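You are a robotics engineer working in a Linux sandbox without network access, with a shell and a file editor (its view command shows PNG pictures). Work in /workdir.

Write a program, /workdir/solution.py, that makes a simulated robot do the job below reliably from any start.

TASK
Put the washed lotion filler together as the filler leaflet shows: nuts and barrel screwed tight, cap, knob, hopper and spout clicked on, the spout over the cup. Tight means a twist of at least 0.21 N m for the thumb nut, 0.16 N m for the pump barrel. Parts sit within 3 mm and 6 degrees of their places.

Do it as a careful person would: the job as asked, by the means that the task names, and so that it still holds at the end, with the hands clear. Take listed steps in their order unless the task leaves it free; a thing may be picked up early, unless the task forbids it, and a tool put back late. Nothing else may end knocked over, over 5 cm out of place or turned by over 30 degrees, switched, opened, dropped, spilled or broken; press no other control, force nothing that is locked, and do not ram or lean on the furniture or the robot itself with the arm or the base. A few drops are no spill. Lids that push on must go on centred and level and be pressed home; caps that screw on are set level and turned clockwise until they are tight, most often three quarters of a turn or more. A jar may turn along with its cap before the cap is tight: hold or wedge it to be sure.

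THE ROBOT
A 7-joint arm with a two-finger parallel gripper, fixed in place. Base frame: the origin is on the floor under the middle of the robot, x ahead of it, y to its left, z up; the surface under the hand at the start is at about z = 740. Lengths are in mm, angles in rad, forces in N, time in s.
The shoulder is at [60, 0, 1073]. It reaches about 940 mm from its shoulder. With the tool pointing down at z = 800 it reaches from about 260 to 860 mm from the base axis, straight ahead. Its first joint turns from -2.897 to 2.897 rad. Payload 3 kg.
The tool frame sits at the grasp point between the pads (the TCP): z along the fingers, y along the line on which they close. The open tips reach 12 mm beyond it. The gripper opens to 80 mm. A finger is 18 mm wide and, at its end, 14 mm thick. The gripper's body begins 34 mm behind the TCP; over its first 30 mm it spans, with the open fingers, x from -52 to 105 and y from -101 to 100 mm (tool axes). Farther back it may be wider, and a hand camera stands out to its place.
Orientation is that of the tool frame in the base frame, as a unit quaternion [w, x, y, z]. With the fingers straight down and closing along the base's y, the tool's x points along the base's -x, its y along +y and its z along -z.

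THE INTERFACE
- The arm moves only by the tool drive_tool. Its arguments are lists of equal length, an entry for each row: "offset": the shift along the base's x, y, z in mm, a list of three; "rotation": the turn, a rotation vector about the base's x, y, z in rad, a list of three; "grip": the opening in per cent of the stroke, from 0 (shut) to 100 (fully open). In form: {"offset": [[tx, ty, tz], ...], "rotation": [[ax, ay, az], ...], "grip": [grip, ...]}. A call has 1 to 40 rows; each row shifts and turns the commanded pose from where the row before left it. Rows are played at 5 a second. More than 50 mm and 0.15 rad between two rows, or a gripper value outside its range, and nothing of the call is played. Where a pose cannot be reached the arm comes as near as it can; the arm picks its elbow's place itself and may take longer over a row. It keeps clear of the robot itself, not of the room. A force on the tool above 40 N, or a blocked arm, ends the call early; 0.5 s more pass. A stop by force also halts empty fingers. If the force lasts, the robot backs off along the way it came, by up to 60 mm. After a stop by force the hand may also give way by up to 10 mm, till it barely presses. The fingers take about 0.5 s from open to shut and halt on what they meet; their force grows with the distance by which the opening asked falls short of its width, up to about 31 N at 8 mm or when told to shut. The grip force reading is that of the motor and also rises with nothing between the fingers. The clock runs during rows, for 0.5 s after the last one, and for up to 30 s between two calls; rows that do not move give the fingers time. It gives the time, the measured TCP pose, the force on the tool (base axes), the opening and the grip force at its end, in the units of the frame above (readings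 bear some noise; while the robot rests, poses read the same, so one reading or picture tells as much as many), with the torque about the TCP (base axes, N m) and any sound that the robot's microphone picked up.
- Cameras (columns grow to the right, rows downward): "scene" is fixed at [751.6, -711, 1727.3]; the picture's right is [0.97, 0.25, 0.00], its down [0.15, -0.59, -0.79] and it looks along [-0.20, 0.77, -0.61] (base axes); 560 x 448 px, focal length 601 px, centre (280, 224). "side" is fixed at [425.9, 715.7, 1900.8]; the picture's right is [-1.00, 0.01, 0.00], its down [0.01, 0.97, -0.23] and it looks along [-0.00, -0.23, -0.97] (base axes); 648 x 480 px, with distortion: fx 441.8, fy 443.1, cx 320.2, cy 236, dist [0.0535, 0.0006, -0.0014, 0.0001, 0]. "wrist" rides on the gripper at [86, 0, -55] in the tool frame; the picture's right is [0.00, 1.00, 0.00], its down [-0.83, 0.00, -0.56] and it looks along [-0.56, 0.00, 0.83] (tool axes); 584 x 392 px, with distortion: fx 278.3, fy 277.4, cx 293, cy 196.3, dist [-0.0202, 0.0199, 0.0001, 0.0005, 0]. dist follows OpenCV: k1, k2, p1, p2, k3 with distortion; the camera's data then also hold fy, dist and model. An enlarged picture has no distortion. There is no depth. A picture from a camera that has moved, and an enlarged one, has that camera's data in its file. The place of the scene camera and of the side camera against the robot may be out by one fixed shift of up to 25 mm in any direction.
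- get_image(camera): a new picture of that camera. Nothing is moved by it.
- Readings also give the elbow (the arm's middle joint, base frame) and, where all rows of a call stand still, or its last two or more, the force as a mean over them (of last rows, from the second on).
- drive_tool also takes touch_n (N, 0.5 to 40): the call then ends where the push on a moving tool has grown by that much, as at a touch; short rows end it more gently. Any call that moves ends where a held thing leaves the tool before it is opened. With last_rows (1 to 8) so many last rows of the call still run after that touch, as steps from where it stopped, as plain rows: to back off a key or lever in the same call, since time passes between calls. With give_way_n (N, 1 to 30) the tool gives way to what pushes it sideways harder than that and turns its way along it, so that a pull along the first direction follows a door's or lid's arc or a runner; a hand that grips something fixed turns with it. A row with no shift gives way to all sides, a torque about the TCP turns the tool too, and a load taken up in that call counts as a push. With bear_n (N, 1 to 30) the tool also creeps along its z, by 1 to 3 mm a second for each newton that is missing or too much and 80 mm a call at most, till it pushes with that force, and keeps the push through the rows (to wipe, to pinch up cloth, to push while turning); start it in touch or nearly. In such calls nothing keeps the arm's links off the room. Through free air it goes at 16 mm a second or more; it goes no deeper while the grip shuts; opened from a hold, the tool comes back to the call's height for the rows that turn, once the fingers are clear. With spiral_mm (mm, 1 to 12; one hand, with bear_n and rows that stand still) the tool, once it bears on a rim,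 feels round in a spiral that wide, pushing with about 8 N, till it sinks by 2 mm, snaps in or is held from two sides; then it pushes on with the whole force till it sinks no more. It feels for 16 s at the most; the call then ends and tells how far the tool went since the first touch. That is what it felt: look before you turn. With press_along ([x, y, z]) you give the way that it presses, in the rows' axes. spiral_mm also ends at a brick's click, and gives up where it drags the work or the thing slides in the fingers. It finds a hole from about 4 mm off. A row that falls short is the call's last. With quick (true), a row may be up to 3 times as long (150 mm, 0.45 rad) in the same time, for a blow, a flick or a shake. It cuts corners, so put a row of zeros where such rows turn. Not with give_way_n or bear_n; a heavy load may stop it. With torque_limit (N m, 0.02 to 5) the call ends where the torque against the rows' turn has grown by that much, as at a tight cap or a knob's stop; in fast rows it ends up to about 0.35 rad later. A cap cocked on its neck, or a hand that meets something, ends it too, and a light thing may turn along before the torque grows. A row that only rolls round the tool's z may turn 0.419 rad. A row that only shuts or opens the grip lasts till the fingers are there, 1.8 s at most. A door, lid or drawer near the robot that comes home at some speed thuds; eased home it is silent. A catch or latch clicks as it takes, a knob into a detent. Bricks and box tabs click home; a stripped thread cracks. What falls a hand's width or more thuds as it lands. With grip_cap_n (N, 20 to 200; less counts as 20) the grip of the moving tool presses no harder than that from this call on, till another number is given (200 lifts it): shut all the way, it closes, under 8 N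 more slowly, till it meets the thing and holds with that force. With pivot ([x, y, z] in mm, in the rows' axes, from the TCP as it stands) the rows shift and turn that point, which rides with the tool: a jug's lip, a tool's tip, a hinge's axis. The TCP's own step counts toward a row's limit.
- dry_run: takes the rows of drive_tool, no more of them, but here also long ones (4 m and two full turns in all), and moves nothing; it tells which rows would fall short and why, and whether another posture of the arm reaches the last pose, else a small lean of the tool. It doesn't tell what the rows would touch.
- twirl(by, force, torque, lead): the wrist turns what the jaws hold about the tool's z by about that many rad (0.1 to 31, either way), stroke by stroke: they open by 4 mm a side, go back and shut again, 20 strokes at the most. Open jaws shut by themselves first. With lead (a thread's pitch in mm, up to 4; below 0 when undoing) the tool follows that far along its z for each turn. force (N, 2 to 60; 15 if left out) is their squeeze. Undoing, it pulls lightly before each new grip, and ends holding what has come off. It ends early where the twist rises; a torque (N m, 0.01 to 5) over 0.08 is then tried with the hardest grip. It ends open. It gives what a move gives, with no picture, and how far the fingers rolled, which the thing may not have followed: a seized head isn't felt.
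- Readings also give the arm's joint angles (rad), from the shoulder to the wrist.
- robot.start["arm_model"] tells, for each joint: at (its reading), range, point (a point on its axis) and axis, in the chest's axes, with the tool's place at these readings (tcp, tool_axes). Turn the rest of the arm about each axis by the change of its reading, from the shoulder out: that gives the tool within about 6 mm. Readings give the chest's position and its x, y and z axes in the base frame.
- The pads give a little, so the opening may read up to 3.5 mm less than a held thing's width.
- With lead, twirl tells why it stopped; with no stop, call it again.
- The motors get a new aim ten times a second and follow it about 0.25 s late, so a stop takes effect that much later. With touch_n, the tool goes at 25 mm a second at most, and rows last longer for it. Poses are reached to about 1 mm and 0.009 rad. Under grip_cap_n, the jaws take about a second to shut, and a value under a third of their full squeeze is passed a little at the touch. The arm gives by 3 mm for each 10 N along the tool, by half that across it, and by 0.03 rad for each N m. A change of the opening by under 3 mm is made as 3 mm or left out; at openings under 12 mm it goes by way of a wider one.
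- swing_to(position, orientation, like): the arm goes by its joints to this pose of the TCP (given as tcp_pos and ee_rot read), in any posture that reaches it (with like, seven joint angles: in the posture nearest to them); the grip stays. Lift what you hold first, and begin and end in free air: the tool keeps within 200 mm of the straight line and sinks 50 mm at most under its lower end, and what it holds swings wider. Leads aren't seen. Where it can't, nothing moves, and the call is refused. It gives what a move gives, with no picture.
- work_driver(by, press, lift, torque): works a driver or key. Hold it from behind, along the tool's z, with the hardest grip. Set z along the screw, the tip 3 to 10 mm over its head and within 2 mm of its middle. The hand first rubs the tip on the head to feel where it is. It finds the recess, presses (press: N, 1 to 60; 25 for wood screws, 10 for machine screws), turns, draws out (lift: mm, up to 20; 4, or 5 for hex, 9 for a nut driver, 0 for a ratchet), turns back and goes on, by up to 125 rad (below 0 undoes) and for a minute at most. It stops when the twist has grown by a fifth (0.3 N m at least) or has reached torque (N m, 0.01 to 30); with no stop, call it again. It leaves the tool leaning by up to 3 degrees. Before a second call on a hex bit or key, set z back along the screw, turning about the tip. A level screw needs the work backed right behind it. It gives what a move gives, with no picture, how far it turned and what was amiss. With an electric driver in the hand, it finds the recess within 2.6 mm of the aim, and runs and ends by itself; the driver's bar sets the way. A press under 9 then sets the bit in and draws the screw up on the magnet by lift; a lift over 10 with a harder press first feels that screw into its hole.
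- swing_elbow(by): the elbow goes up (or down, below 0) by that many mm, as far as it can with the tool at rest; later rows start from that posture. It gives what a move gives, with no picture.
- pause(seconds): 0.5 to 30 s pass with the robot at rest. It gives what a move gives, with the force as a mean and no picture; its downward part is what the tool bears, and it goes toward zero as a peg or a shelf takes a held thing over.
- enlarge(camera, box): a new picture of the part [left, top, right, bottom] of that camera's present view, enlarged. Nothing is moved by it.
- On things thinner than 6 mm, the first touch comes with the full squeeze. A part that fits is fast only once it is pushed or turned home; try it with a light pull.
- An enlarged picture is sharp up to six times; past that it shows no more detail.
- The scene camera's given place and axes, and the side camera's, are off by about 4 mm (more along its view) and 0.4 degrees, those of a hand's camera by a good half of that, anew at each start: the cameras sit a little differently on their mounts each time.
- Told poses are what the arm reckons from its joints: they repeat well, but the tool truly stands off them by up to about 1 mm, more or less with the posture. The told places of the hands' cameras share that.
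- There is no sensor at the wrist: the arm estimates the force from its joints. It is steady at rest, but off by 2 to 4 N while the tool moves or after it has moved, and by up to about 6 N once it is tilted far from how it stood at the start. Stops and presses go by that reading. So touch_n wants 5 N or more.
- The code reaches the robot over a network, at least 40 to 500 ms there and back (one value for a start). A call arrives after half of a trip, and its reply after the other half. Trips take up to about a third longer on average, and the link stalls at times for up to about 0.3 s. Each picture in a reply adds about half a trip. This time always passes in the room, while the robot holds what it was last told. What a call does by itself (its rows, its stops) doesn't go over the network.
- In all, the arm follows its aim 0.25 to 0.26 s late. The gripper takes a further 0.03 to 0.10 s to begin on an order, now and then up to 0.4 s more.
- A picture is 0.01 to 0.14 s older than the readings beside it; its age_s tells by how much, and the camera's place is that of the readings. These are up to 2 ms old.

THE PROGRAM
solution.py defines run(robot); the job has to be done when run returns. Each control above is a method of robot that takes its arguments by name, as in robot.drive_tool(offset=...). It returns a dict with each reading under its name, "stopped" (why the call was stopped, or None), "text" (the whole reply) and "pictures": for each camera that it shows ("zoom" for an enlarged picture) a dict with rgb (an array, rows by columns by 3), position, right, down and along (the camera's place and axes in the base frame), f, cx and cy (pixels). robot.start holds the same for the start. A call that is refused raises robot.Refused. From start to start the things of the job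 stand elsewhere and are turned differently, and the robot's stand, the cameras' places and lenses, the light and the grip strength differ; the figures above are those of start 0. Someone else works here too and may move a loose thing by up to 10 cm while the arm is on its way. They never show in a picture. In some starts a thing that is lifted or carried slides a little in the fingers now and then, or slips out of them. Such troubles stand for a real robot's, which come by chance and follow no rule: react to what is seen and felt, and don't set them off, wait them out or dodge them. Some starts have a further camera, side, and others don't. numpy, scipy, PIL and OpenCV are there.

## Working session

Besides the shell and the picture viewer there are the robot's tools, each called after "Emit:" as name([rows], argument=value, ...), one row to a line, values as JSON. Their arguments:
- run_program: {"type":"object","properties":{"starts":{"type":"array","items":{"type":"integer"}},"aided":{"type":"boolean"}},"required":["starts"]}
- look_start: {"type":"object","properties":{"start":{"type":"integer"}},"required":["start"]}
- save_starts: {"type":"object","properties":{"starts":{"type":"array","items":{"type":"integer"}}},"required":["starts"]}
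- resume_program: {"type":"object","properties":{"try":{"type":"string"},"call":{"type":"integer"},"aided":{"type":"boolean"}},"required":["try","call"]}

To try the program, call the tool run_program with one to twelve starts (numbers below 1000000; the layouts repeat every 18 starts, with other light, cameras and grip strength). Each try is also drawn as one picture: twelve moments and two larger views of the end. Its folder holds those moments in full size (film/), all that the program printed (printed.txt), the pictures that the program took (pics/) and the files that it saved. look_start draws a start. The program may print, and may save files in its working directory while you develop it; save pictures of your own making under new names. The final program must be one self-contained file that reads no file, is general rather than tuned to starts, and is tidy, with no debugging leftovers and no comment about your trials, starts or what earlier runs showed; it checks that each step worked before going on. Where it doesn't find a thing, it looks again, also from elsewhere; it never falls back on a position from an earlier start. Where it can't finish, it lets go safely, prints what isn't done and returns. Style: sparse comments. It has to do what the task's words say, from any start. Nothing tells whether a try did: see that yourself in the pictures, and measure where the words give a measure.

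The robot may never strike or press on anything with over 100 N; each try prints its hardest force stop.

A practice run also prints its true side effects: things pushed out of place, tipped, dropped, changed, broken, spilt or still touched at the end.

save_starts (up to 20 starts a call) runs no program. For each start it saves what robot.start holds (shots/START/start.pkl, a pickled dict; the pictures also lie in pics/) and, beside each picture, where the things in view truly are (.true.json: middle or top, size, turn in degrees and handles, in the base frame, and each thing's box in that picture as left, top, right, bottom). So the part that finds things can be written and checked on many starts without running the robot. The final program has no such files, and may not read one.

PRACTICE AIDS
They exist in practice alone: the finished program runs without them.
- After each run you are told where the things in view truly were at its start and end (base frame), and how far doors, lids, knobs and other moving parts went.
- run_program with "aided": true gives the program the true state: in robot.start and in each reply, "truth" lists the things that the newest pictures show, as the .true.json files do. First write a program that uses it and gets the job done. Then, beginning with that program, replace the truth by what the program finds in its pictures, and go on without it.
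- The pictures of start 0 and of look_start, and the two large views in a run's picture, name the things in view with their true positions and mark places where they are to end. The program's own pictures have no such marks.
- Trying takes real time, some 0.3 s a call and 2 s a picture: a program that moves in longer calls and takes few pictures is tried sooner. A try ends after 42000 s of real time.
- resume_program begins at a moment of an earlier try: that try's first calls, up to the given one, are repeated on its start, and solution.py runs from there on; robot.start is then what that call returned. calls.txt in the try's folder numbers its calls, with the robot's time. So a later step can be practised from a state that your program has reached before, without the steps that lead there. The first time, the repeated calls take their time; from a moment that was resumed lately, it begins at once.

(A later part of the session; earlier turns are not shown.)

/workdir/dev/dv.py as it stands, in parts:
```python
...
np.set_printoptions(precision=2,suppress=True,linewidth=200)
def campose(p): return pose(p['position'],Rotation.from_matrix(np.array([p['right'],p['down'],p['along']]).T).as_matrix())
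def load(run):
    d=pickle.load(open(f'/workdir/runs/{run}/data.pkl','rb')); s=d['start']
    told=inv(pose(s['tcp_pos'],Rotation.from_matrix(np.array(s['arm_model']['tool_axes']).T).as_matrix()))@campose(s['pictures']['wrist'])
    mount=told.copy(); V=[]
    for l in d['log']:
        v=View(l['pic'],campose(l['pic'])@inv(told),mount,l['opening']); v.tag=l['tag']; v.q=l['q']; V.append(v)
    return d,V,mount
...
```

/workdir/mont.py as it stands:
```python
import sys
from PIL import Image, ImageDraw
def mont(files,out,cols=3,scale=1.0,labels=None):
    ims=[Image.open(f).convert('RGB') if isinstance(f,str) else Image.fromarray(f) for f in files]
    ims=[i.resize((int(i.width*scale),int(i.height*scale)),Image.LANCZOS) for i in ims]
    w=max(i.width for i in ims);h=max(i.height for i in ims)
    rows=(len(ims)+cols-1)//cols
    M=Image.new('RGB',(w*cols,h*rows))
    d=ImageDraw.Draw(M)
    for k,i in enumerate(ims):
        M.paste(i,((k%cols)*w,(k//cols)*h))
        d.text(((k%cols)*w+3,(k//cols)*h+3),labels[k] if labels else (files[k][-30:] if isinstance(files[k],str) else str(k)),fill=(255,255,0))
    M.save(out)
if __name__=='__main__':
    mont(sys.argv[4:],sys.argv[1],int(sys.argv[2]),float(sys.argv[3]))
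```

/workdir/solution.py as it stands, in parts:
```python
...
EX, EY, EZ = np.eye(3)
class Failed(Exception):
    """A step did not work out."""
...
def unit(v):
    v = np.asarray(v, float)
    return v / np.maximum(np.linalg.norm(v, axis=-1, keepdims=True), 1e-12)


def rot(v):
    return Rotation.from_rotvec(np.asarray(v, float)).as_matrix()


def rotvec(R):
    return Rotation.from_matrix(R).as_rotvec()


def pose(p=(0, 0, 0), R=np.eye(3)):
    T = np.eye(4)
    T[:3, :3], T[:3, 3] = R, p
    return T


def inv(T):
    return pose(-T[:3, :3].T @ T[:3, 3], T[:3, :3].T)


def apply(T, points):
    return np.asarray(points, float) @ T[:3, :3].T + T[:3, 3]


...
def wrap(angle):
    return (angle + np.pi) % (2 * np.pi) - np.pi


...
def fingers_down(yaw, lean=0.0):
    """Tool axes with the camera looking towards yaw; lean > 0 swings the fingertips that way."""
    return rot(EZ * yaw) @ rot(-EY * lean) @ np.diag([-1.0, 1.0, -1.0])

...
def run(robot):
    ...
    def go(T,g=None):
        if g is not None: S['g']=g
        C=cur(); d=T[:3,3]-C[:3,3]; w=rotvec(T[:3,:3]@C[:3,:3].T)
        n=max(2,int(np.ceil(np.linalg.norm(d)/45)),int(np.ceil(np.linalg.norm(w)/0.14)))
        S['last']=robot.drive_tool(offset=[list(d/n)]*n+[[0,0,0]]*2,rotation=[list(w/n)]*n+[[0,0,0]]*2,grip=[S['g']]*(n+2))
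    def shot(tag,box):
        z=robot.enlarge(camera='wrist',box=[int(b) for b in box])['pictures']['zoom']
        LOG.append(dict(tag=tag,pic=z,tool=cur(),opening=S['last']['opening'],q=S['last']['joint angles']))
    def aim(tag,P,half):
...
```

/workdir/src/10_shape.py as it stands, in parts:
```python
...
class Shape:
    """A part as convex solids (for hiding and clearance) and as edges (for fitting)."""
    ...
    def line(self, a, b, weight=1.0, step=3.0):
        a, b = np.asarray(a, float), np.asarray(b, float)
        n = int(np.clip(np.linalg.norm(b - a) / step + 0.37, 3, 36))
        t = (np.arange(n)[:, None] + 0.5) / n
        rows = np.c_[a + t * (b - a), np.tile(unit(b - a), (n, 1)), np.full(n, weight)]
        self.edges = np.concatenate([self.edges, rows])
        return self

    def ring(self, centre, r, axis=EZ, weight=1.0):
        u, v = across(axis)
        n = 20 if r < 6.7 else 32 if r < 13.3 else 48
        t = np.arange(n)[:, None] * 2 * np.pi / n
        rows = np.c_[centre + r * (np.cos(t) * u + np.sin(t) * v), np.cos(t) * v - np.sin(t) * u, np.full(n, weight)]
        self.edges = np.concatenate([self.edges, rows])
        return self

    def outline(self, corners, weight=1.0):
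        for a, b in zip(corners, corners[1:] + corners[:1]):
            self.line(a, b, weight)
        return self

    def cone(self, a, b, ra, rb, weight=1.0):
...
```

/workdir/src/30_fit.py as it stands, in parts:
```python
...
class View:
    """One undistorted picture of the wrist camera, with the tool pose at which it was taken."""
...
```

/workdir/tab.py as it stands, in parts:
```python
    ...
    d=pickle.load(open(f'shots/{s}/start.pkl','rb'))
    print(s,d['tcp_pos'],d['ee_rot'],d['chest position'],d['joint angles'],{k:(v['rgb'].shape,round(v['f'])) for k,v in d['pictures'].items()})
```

```bash
cd /workdir
cat > src/20_parts.py <<'E'
# ---------------------------------------------------------------- the parts (mm; origin under the middle, z up)

STUD_X, PORT_X, ROW_Y = 100.0, 55.0, 40.0
RING = np.array([55.0, -35.0])
PLATE = 10.0


def base_shape():
    s = Shape().box([-125, -75, 0], [125, 75, PLATE - 0.6])
    s.outline([(-124.4, -74.4, 9.7), (124.4, -74.4, 9.7), (124.4, 74.4, 9.7), (-124.4, 74.4, 9.7)], 0.4)
    s.outline([(-100, -60, 11.1), (0, -60, 11.1), (0, -30, 11.1), (-100, -30, 11.1)])
    for x in (-STUD_X, STUD_X):
        s.lathe([(4, PLATE, 0), (4, 73.5, 0.3), (2.75, 75, 0.6)], (x, ROW_Y))
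    return s.ring(np.array([*RING, 14.0]), 27.5, weight=0.2).ring(np.array([*RING, 14.0]), 30, weight=0.2)


def strip_shape(height, holes):
    s = Shape().box([-115, -25, 0], [115, 25, height], weight=1.0)
    for x, r in holes:
        for side in {x, -x}:
            s.ring(np.array([side, 0, height]), r)
    return s


def cover_shape():
    s = strip_shape(10.4, [(STUD_X, 4.6)])
    for x, r, top in ((-PORT_X, 12, 22.5), (0, 14.1, 22.5), (PORT_X, 8, 26.5)):
        s.lathe([(r, 10.4, 0.5), (r, top - 1.2, 0.3), (r - 1, top, 0.3), (3.7, top, 1)], (x, 0))
    return s


def barrel_shape():
    s = Shape().lathe([(18.7, 0, 1), (18.7, 16, 0), (19, 16, 1), (19, 94.3, 0.7), (15.7, 95, 0.3), (14.4, 93.8, 0.5)])
    for z in range(28, 79, 10):
        s.ring(EZ * z, 19.05, weight=0.4)
    return s.ring(np.zeros(3), 15.2, weight=0.5)


def spout_shape():
    s = Shape().lathe([(12, 0, 1), (12, 30.1, 1), (4.8, 34.6, 0.3)]).ring(np.zeros(3), 8.6, weight=0.4)
    quarter = np.linspace(0, np.pi / 2, 4)
    path = [(0, 0, 34.6)] + [(0, 12.5 * (np.cos(t) - 1), 49.6 + 12.5 * np.sin(t)) for t in quarter]
    path += [(0, -62.5 - 12.5 * np.sin(t), 49.6 + 12.5 * np.cos(t)) for t in quarter] + [(0, -75, 36)]
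    for a, b in zip(path, path[1:]):
        s.cone(a, b, 4.5, 4.5)
    return s.ring(np.array([0, -75, 36.0]), 4.5)


def lathe(*profile):
    return Shape().lathe(profile)


SHAPES = {
    "base": base_shape(),
    "block": strip_shape(28, [(STUD_X, 4.7), (PORT_X, 12), (0, 6.9)]),
    "valve": lathe((10.3, 0, 0), (11.3, 1.2, 0.6), (11.3, 7, 1), (6, 9, 1), (6, 28, 0.6), (5.1, 29, 0.6)),
    "gasket": strip_shape(4.1, [(STUD_X, 4.6), (PORT_X, 7.9), (0, 7.9)]),
    "cover": cover_shape(),
    "nut": lathe((10, 0, 0), (10, 4, 0), (14.7, 4, 0.3), (14.7, 16, 0.3), (14.25, 17, 0.8), (4.4, 17, 1.5)),
    "barrel": barrel_shape(),
    "piston": lathe((14, 0, 0.3), (14, 18.7, 1), (5, 18.7, 0.3), (5, 133.8, 0.5), (3.8, 135, 1)),
    "cap": lathe((22.5, 0, 1), (22.5, 17, 0.6), (21.6, 18, 0.6), (5.75, 18, 1.5)),
    "collar": lathe((12, 0, 1), (12, 16.1, 1), (6.35, 16.1, 1)),
    "knob": lathe((10, 0, 0.2), (10, 11.4, 0), (16, 11.4, 1), (16, 23.4, 1), (13.25, 27, 1)),
    "cup": lathe((25.5, 0, 1), (25.9, 22, 1), (23.8, 22, 1)),
    "spout": spout_shape(),
    "hopper": lathe((16, 0, 1), (16, 16, 1), (29, 42, 0), (29, 110, 1), (27.8, 110, 1)),
    "lid": lathe((27, 0, 0), (27, 7, 0), (29.5, 7, 0.5), (29.5, 10.3, 1), (9, 14, 0.6), (9, 29, 0.6), (8, 30, 0.6)),
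    "peg": lathe((7.5, 0, 0.7), (7.5, 13, 0.6), (6.5, 14, 0.6)),
}

# The hand in tool axes: low corner, high corner, pitch about the box's middle.
HAND = [((-21, -102, -52), (21, 102, -35), 0), ((-25, -103, -70), (25, 103, -52), 0),
        ((-29, -103, -88), (29, 103, -70), 0), ((-32, -103, -127), (32, 103, -88), 0),
        ((-44, -44, -165), (44, 44, -102), 0), ((-32, -105, -150), (32, 105, -100), 0),
        ((-53, -17, -89), (-25, 17, -46), 0), ((81, -13, -79), (107, 13, -53), -0.6),
        ((27, -6, -87), (93, 6, -75), -0.44)]
FINGER = [((-9, 0, -7), (9, 14.5, 10)), ((-10.5, 7, -13), (10.5, 19, -5)),
          ((-10.5, 10, -22), (10.5, 25, -13)), ((-10.5, 1, -40), (10.5, 27, -22))]


def finger_shape(opening):
    s = Shape()
    for side in (1, -1):
        for low, high in FINGER:
            s.box(low, high, pose([0, side * opening / 2, 0], np.diag([side, side, 1.0])))
    return s


def pad_shape(opening):
    """The edges of the finger pads that the wrist camera sees."""
    s = Shape()
    for side in (1, -1):
        for a, b in (((8.5, 9.4, -5.8), (8.5, 9.4, 7.7)), ((8.5, 3, 8.7), (8.5, 12, 8.7)),
                     ((-8.5, 3, -6.8), (-8.5, 7, -6.8)), ((7.5, 8.05, -6.8), (-7.5, 8.05, -6.8))):
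            s.line(*(np.array([x, side * (opening / 2 + y), z]) for x, y, z in (a, b)), step=0.7)
    return s

E
cat > src/40_arm.py <<'E'
# ---------------------------------------------------------------- the arm

FLIP = np.diag([-1.0, 1.0, -1.0])


def camera_pose(picture):
    axes = np.array([picture["right"], picture["down"], picture["along"]], float).T
    return pose(picture["position"], Rotation.from_matrix(axes).as_matrix())


class Chain:
    """The arm's kinematics, for many poses at once."""

    def __init__(self, start):
        model = start["arm_model"]
        chest = pose(start["chest position"], np.array(start["chest axes"], float).T)
        self.at, self.range = np.array(model["at"]), np.array(model["range"])
        self.point = apply(chest, model["point"])
        self.axis = unit(model["axis"]) @ chest[:3, :3].T
        self.tool = chest @ pose(model["tcp"], Rotation.from_matrix(np.array(model["tool_axes"]).T).as_matrix())

    def forward(self, q):
        """Tool poses, and a point and the direction of each joint's axis."""
        R, p = np.tile(np.eye(3), (len(q), 1, 1)), np.zeros((len(q), 3))
        points, axes = [], []
        for k in range(7):
            points.append(R @ self.point[k] + p)
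            axes.append(R @ self.axis[k])
            R = R @ rot((q[:, k:k + 1] - self.at[k]) * self.axis[k])
            p = points[-1] - R @ self.point[k]
        T = np.tile(np.eye(4), (len(q), 1, 1))
        T[:, :3, :3], T[:, :3, 3] = R, p
        return T @ self.tool, np.stack(points, 1), np.stack(axes, 1)

    def azimuth(self, T):
        return np.arctan2(T[..., 1, 3] - self.point[0, 1], T[..., 0, 3] - self.point[0, 0])

    def solve(self, goals):
        """Joint angles with the elbow up, and how far each posture is from its limits (< 0: no reach)."""
        azimuth = self.azimuth(goals)
        middle = self.range[6].mean()
        q = np.tile([0, 0.3, 0, 2.1, 0, 0.75, 0], (len(goals), 1))
        q[:, 0] = azimuth
        q[:, 6] = middle + wrap(azimuth - np.arctan2(-goals[:, 0, 1], goals[:, 1, 1]) - middle)
        for step in range(22):
            T, points, axes = self.forward(q)
            miss = np.c_[(goals[:, :3, 3] - T[:, :3, 3]) / 400, rotvec(goals[:, :3, :3] @ T[:, :3, :3].swapaxes(1, 2))]
            J = np.concatenate([np.cross(axes, T[:, None, :3, 3] - points) / 400, axes], 2).swapaxes(1, 2)
            back = J.swapaxes(1, 2) @ np.linalg.inv(J @ J.swapaxes(1, 2) + 2e-3 * np.eye(6))
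            wish = np.zeros_like(q)
            if step < 16:
                wish[:, 2], wish[:, 4] = -0.3 * q[:, 2], -0.06 * q[:, 4]
            dq = wish + (back @ (miss - (J @ wish[..., None])[..., 0])[..., None])[..., 0]
            dq /= np.maximum(np.abs(dq).max(axis=1, keepdims=True) / 0.3, 1)
            q = np.clip(q + dq, self.range[:, 0], self.range[:, 1])
        room = np.minimum(q - self.range[:, 0], self.range[:, 1] - q)
        room[:, 3] = np.minimum(room[:, 3], q[:, 3] - 0.55)
        return q, np.where(np.linalg.norm(miss, axis=1) < 0.006, room.min(axis=1), -1.0)

    def links(self, q):
        """The wrist and forearm as capsules: two ends and a radius."""
        _, points, axes = self.forward(q)
        wrist, side, fore = points[:, 5], axes[:, 5], axes[:, 4]
        neck = points[:, 6] + axes[:, 6] * np.sum((wrist - points[:, 6]) * axes[:, 6], axis=1, keepdims=True)
        return [(wrist - 8 * side, wrist + 80 * side, 57), (wrist, neck, 54), (wrist, wrist - 384 * fore, 60),
                (wrist + 80 * side, wrist + 45 * side - 200 * fore, 50)]

    def angles(self, T, q):
        """Yaw, pitch and roll of the tool, the yaw unwound as the wrist joint is."""
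        a = Rotation.from_matrix(T[:3, :3] @ FLIP).as_euler("ZYX")
        near = self.azimuth(T) - q[6]
        a[0] = near + wrap(a[0] - near)
        return a


class Arm:
    def __init__(self, robot):
        self.robot, self.reading = robot, robot.start
        self.chain = Chain(robot.start)
        self.told = inv(pose(robot.start["tcp_pos"], self.chain.tool[:3, :3])) @ camera_pose(robot.start["pictures"]["wrist"])
        self.mount = self.told.copy()
        lens = robot.start["pictures"]["wrist"]
        self.focal, self.middle = float(lens["f"]), np.array([lens["cx"], lens["cy"]], float)
        self.frame = np.array(lens["rgb"].shape[1::-1], float)
        self.asked = float(self.reading["opening"])

    @property
    def tool(self):
        w, x, y, z = self.reading["ee_rot"]
        return pose(self.reading["tcp_pos"], Rotation.from_quat([x, y, z, w]).as_matrix())

    @property
    def joints(self):
        return np.array(self.reading["joint angles"], float)

    @property
    def opening(self):
        return float(self.reading["opening"])

    @property
    def force(self):
        return np.array(self.reading.get("mean force", self.reading["ft_force"]), float)

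    def call(self, name, **arguments):
        try:
            self.reading = getattr(self.robot, name)(**arguments)
        except self.robot.Refused as why:
            raise Failed(f"the robot refused {name}: {why}")
        return self.reading["stopped"]

    def rows(self, shifts, turns=None, rest=0, **options):
        """Play rows of shifts and turns, then rest rows; tells why it stopped early, if it did."""
        shifts = np.vstack([np.reshape(shifts, (-1, 3)), np.zeros((rest, 3))])
        turns = np.zeros_like(shifts) if turns is None else np.vstack([turns, np.zeros((rest, 3))])
        for k in range(0, len(shifts), 40):
            part = slice(k, k + 40)
            stopped = self.call("drive_tool", offset=shifts[part].tolist(), rotation=turns[part].tolist(),
                                grip=[self.asked / 0.8] * len(shifts[part]), **options)
            if stopped:
                return stopped
        return None

    def follow(self, path, speed=200.0, rest=1, **options):
        """Move through tool poses, starting and ending gently."""
        poses = np.array([self.tool] + list(path))
        turn = rotvec(poses[1:, :3, :3] @ poses[:-1, :3, :3].swapaxes(1, 2))
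        shift = np.diff(poses[:, :3, 3], axis=0)
        cost = np.maximum(np.linalg.norm(shift, axis=1) / (speed / 5), np.linalg.norm(turn, axis=1) / 0.13) + 1e-6
        total = np.r_[0, np.cumsum(cost)]
        pace = np.ones(int(np.ceil(total[-1])) + 1 if total[-1] > 0.3 else 1)
        pace[[0, -1]] = 0.5
        marks = np.r_[0, np.cumsum(pace)] / pace.sum() * total[-1]
        k = np.clip(np.searchsorted(total, marks) - 1, 0, len(cost) - 1)
        share = ((marks - total[k]) / cost[k])[:, None]
        places, axes = poses[k, :3, 3] + share * shift[k], rot(share * turn[k]) @ poses[k, :3, :3]
        return self.rows(np.diff(places, axis=0), rotvec(axes[1:] @ axes[:-1].swapaxes(1, 2)), rest, **options)

    def miss(self, goal, point=np.zeros(3)):
        tool = self.tool
        return np.linalg.norm(apply(goal, point) - apply(tool, point)), np.linalg.norm(rotvec(goal[:3, :3] @ tool[:3, :3].T))

    def trim(self, goal, point=np.zeros(3), tolerance=0.35, tries=5):
        """Creep onto a pose until a point of the tool is within tolerance; the joints stick a little."""
        for _ in range(tries):
            shift, turn = self.miss(goal, point)
            if shift < tolerance and turn < 0.004:
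                break
            tool = self.tool
            self.rows([(goal[:3, 3] - tool[:3, 3]) * 0.8], [rotvec(goal[:3, :3] @ tool[:3, :3].T) * 0.8])

    def grip(self, width):
        self.asked = float(np.clip(width, 0, 80))
        self.rows([], rest=2)

    def picture(self, points=None, box=None):
        """An enlarged wrist picture that holds the given points."""
        if box is None:
            v = apply(inv(self.tool @ self.mount), points)
            pixels = np.clip(self.middle + self.focal * v[:, :2] / np.maximum(v[:, 2:], 10), 0, self.frame)
            low, high = pixels.min(axis=0), pixels.max(axis=0)
            size = self.frame * np.clip(((high - low + 12) / self.frame).max(), 0.17, 1.0)
            low = np.clip((low + high - size) / 2, 0, self.frame - size)
            box = np.r_[low, low + size]
        picture = self.robot.enlarge(camera="wrist", box=[int(b) for b in box])["pictures"]["zoom"]
        return View(picture, camera_pose(picture) @ inv(self.told), self.mount, self.opening)

E
cat > /tmp/t.py <<'E'
exec(open('/workdir/dev/dv.py').read())
import time
d,V,m=load('006_start0'); c=Chain(d['start'])
Q=np.array([v.q for v in V]); T=np.array([v.tool for v in V])
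F=c.forward(Q)[0]; print(np.abs(F[:,:3,3]-T[:,:3,3]).max())
t=time.time(); q,room=c.solve(T); print(time.time()-t,len(T)); print(np.c_[q,room,Q][::6])
G=np.array([pose([r*.707,r*.707,760],fingers_down(np.pi/4+y,l)) for r in (500,700,850) for l in (0,.78,-.78) for y in (0,1.57,3.14,-1.57)])
print(c.solve(G)[1].reshape(-1,4))
E
python3 /tmp/t.py
```

```text
2.28236553748485
0.017650842666625977 62
[[-0.54  0.01 -0.    2.04 -0.02  1.44 -0.05  1.   -0.04  0.01 -0.5   2.04 -0.01  1.44 -0.05]
 [ 1.75  0.53 -0.    1.9  -0.01  0.71  1.34  0.74  1.39  0.57  0.38  1.89 -0.31  0.73  1.53]
 [ 1.59  0.33 -0.    2.24 -0.01  0.57  1.36  0.72  1.21  0.36  0.37  2.23 -0.24  0.58  1.52]
 [ 1.52  0.53 -0.    1.69 -0.    0.92  1.38  0.7   1.17  0.57  0.41  1.68 -0.28  0.94  1.54]
 [ 1.26  0.03  0.    2.7   0.01  0.41  1.39  0.33  0.87  0.03  0.39  2.7  -0.02  0.41  1.41]
 [ 0.99  0.04  0.    2.43  0.    0.67  0.09  0.61  0.79  0.04  0.2   2.43 -0.01  0.67  0.1 ]
 [ 0.61  0.34 -0.    2.05 -0.    0.75  0.05  0.99  0.51  0.34  0.1   2.05 -0.04  0.75  0.08]
 [ 0.57 -0.28 -0.    2.84  0.    0.57  0.08  0.19  0.61 -0.28 -0.05  2.85 -0.02  0.57  0.09]
 [ 0.41  0.2  -0.    2.25 -0.01  0.69  0.05  0.79  1.01  0.24 -0.61  2.25  0.21  0.71 -0.1 ]
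 [ 0.32 -0.16  0.    2.72 -0.    0.58  0.05  0.32  1.48 -0.41 -1.24  2.69 -0.63  0.7   0.5 ]
 [ 0.21 -0.09 -0.    2.64  0.01  0.58  0.02  0.4   2.32  0.17 -2.08  2.63  0.27  0.61 -0.17]]
[[ 0.55  0.55  0.55  0.41]
 [-1.    0.72  0.55 -1.  ]
 [ 1.    0.78 -1.    0.72]
 [ 0.93  0.93  0.57  0.44]
 [-1.    0.82 -1.   -1.  ]
 [-1.    0.78 -1.    0.82]
 [-1.   -1.   -1.   -1.  ]
 [ 0.37 -1.   -1.   -1.  ]
 [-1.   -1.    0.37 -1.  ]]
```

```bash
cd /workdir && ls -la . src dev runs && cat src/00_head.py src/10_shape.py
```

```text
.:
total 52
drwxr-xr-x  8 agent agent 4096 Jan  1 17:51 .
drwxr-xr-x 22 root  root  4096 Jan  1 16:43 ..
drwxr-xr-x  2 agent agent 4096 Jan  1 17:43 dev
-rw-r--r--  1 agent agent  769 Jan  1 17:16 mont.py
drwxr-xr-x  2 agent agent 4096 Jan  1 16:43 pics
drwxr-xr-x  9 agent agent 4096 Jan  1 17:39 runs
drwxr-xr-x 20 agent agent 4096 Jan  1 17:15 shots
-rw-r--r--  1 agent agent 4834 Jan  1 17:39 solution.py
drwxr-xr-x  2 agent agent 4096 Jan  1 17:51 src
drwxr-xr-x  3 agent agent 4096 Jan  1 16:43 start0
-rw-r--r--  1 agent agent  853 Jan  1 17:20 tab.py

dev:
total 36
drwxr-xr-x 2 agent agent 4096 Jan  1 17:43 .
drwxr-xr-x 8 agent agent 4096 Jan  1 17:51 ..
-rw-r--r-- 1 agent agent 2678 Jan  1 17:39 collect.py
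-rw-r--r-- 1 agent agent 6135 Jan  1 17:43 dims.py
-rw-r--r-- 1 agent agent 1393 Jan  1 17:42 dv.py
-rw-r--r-- 1 agent agent 1386 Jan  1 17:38 handfit.py
-rw-r--r-- 1 agent agent  642 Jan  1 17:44 mounts.pkl
-rw-r--r-- 1 agent agent 1423 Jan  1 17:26 x0.py

runs:
total 36
drwxr-xr-x 9 agent agent 4096 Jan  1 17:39 .
drwxr-xr-x 8 agent agent 4096 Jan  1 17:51 ..
drwxr-xr-x 4 agent agent 4096 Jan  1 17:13 001_start0
drwxr-xr-x 4 agent agent 4096 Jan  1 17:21 003_start1
drwxr-xr-x 4 agent agent 4096 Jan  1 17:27 004_start0
drwxr-xr-x 4 agent agent 4096 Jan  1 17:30 005_start0
drwxr-xr-x 4 agent agent 4096 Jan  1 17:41 006_start0
drwxr-xr-x 4 agent agent 4096 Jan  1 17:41 006_start12
drwxr-xr-x 4 agent agent 4096 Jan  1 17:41 006_start5

src:
total 48
drwxr-xr-x 2 agent agent 4096 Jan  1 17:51 .
drwxr-xr-x 8 agent agent 4096 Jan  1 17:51 ..
-rw-r--r-- 1 agent agent 2156 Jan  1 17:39 00_head.py
-rw-r--r-- 1 agent agent 5334 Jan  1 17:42 10_shape.py
-rw-r--r-- 1 agent agent 4404 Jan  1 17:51 20_parts.py
-rw-r--r-- 1 agent agent 8088 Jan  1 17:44 30_fit.py
-rw-r--r-- 1 agent agent 8205 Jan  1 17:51 40_arm.py
"""Assemble the hand lotion filler in the order of its leaflet.

Every part is found by fitting its known shape to pictures of the wrist camera, gripped where
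a model of the hand and arm has room, measured again in the fingers, and set down by feel.
"""
import itertools

import cv2
import numpy as np
from scipy.spatial.transform import Rotation

TABLE = 740.0
TRAY = TABLE + 5.0
EX, EY, EZ = np.eye(3)


class Failed(Exception):
    """A step did not work out."""


# ---------------------------------------------------------------- geometry

def unit(v):
    v = np.asarray(v, float)
    return v / np.maximum(np.linalg.norm(v, axis=-1, keepdims=True), 1e-12)


def rot(v):
    return Rotation.from_rotvec(np.asarray(v, float)).as_matrix()


def rotvec(R):
    return Rotation.from_matrix(R).as_rotvec()


def pose(p=(0, 0, 0), R=np.eye(3)):
    T = np.eye(4)
    T[:3, :3], T[:3, 3] = R, p
    return T


def inv(T):
    return pose(-T[:3, :3].T @ T[:3, 3], T[:3, :3].T)


def apply(T, points):
    return np.asarray(points, float) @ T[:3, :3].T + T[:3, 3]


def shifted(T, d):
    return pose(T[:3, 3] + d, T[:3, :3])


def turned(T, w, about=None):
    """T turned by the rotation vector w about a point (its own origin by default)."""
    c = T[:3, 3] if about is None else np.asarray(about, float)
    R = rot(w)
    return pose(c + R @ (T[:3, 3] - c), R @ T[:3, :3])


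def heading(angle):
    return np.array([np.cos(angle), np.sin(angle), 0.0])


def bearing(v):
    return float(np.arctan2(v[1], v[0]))


def wrap(angle):
    return (angle + np.pi) % (2 * np.pi) - np.pi


def angle_between(a, b):
    return float(np.arctan2(np.linalg.norm(np.cross(a, b)), np.dot(a, b)))


def swing(a, b):
    """The shortest rotation vector that takes direction a to direction b."""
    return unit(np.cross(a, b)) * angle_between(a, b)


def across(axis):
    u = unit(np.cross(axis, EX if abs(axis[0]) < 0.9 else EY))
    return u, np.cross(axis, u)


def fingers_down(yaw, lean=0.0):
    """Tool axes with the camera looking towards yaw; lean > 0 swings the fingertips that way."""
    return rot(EZ * yaw) @ rot(-EY * lean) @ np.diag([-1.0, 1.0, -1.0])

# ---------------------------------------------------------------- shapes

SIDES = 20


class Shape:
    """A part as convex solids (for hiding and clearance) and as edges (for fitting)."""

    def __init__(self):
        self.faces = np.zeros((0, SIDES + 2, 4))
        self.skin = np.zeros((0, 3))
        self.edges = np.zeros((0, 7))
        self.limbs = []

    def _solid(self, normals, through, skin):
        planes = np.c_[normals, -np.sum(normals * through, axis=1)]
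        self.faces = np.concatenate([self.faces, np.resize(planes, (1, SIDES + 2, 4))])
        self.skin = np.concatenate([self.skin, skin])
        return self

    def line(self, a, b, weight=1.0, step=3.0):
        a, b = np.asarray(a, float), np.asarray(b, float)
        n = int(np.clip(np.linalg.norm(b - a) / step + 0.37, 3, 36))
        t = (np.arange(n)[:, None] + 0.5) / n
        rows = np.c_[a + t * (b - a), np.tile(unit(b - a), (n, 1)), np.full(n, weight)]
        self.edges = np.concatenate([self.edges, rows])
        return self

    def ring(self, centre, r, axis=EZ, weight=1.0):
        u, v = across(axis)
        n = 20 if r < 6.7 else 32 if r < 13.3 else 48
        t = np.arange(n)[:, None] * 2 * np.pi / n
        rows = np.c_[centre + r * (np.cos(t) * u + np.sin(t) * v), np.cos(t) * v - np.sin(t) * u, np.full(n, weight)]
        self.edges = np.concatenate([self.edges, rows])
        return self

    def outline(self, corners, weight=1.0):
        for a, b in zip(corners, corners[1:] + corners[:1]):
            self.line(a, b, weight)
        return self

    def cone(self, a, b, ra, rb, weight=1.0):
        a, b = np.asarray(a, float), np.asarray(b, float)
        axis, length = unit(b - a), np.linalg.norm(b - a)
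        u, v = across(axis)
        t = np.arange(SIDES)[:, None] * 2 * np.pi / SIDES
        out = np.cos(t) * u + np.sin(t) * v
        normals = np.vstack([unit(out * length + axis * (ra - rb)), -axis, axis])
        through = np.vstack([a + out * ra * np.cos(np.pi / SIDES), a, b])
        skin = [a + s * (b - a) + out[::1 if ra + rb > 16 else 4] * (ra + s * (rb - ra))
                for s in np.linspace(0, 1, int(length / 7) + 2)]
        if weight and length > 2.2:
            self.limbs.append((a, b, ra, rb, weight))
        return self._solid(normals, through, np.vstack(skin + [a, b]))

    def box(self, low, high, T=np.eye(4), weight=0.0):
        low, high = np.asarray(low, float), np.asarray(high, float)
        axes = [np.linspace(a, b, int((b - a) / 8) + 2) for a, b in zip(low, high)]
        grid = np.stack(np.meshgrid(*axes, indexing="ij"), -1).reshape(-1, 3)
        grid = grid[np.any((grid == low) | (grid == high), axis=1)]
        if weight:
            corners = [(low[0], low[1]), (high[0], low[1]), (high[0], high[1]), (low[0], high[1])]
            self.outline([(x, y, high[2]) for x, y in corners], weight)
            self.outline([(x, y, low[2]) for x, y in corners], weight * 0.3)
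            if high[2] - low[2] > 12:
                for x, y in corners:
                    self.line((x, y, low[2]), (x, y, high[2]), weight)
        normals = np.vstack([-np.eye(3), np.eye(3)]) @ T[:3, :3].T
        return self._solid(normals, apply(T, [low] * 3 + [high] * 3), apply(T, grid))

    def lathe(self, profile, at=(0, 0), limbs=1.0):
        """A body of revolution from rows of (radius, height, weight of the ring there)."""
        for (r0, z0, _), (r1, z1, _) in zip(profile, profile[1:]):
            if z1 > z0:
                self.cone((*at, z0), (*at, z1), r0, r1, limbs)
        for r, z, weight in profile:
            if weight:
                self.ring(np.array([*at, z]), r, weight=weight)
        return self

    def contour(self, eye):
        """Edge points, tangents and weights, with the outlines of round sides seen from eye."""
        sides = Shape()
        for a, b, ra, rb, weight in self.limbs:
            axis, length = unit(b - a), np.linalg.norm(b - a)
            h = (eye - a) @ axis
            out = eye - a - h * axis
            c = (ra + (rb - ra) * h / length) / max(np.linalg.norm(out), 1e-6)
            if abs(c) < 0.98:
                out = unit(out)
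                side = np.sqrt(1 - c * c) * np.cross(axis, out)
                for d in (c * out + side, c * out - side):
                    sides.line(a + ra * d, b + rb * d, weight, step=2.0)
        return np.concatenate([self.edges, sides.edges])

    def hides(self, points, eye, grow=-0.25):
        """Which of the points cannot be seen from eye."""
        hidden = np.zeros(len(points), bool)
        for planes in self.faces:
            at = points @ planes[:, :3].T + planes[:, 3] - grow
            end = planes[:, :3] @ eye + planes[:, 3] - grow
            t = at / np.where(at == end, 1e-9, at - end)
            enter = np.where(at > 0, np.where(end > 0, 2.0, t), 0.0).max(axis=1)
            leave = np.where((at <= 0) & (end > 0), t, 1.0).min(axis=1)
            hidden |= enter < leave
        return hidden

    def distance(self, points):
        """A lower bound on each point's distance from the shape, below zero inside it."""
        flat = self.faces.reshape(-1, 4).astype(np.float32)
        d = flat[:, :3] @ np.asarray(points, np.float32).T + flat[:, 3:]
        return d.reshape(len(self.faces), SIDES + 2, -1).max(axis=1).min(axis=0)
```

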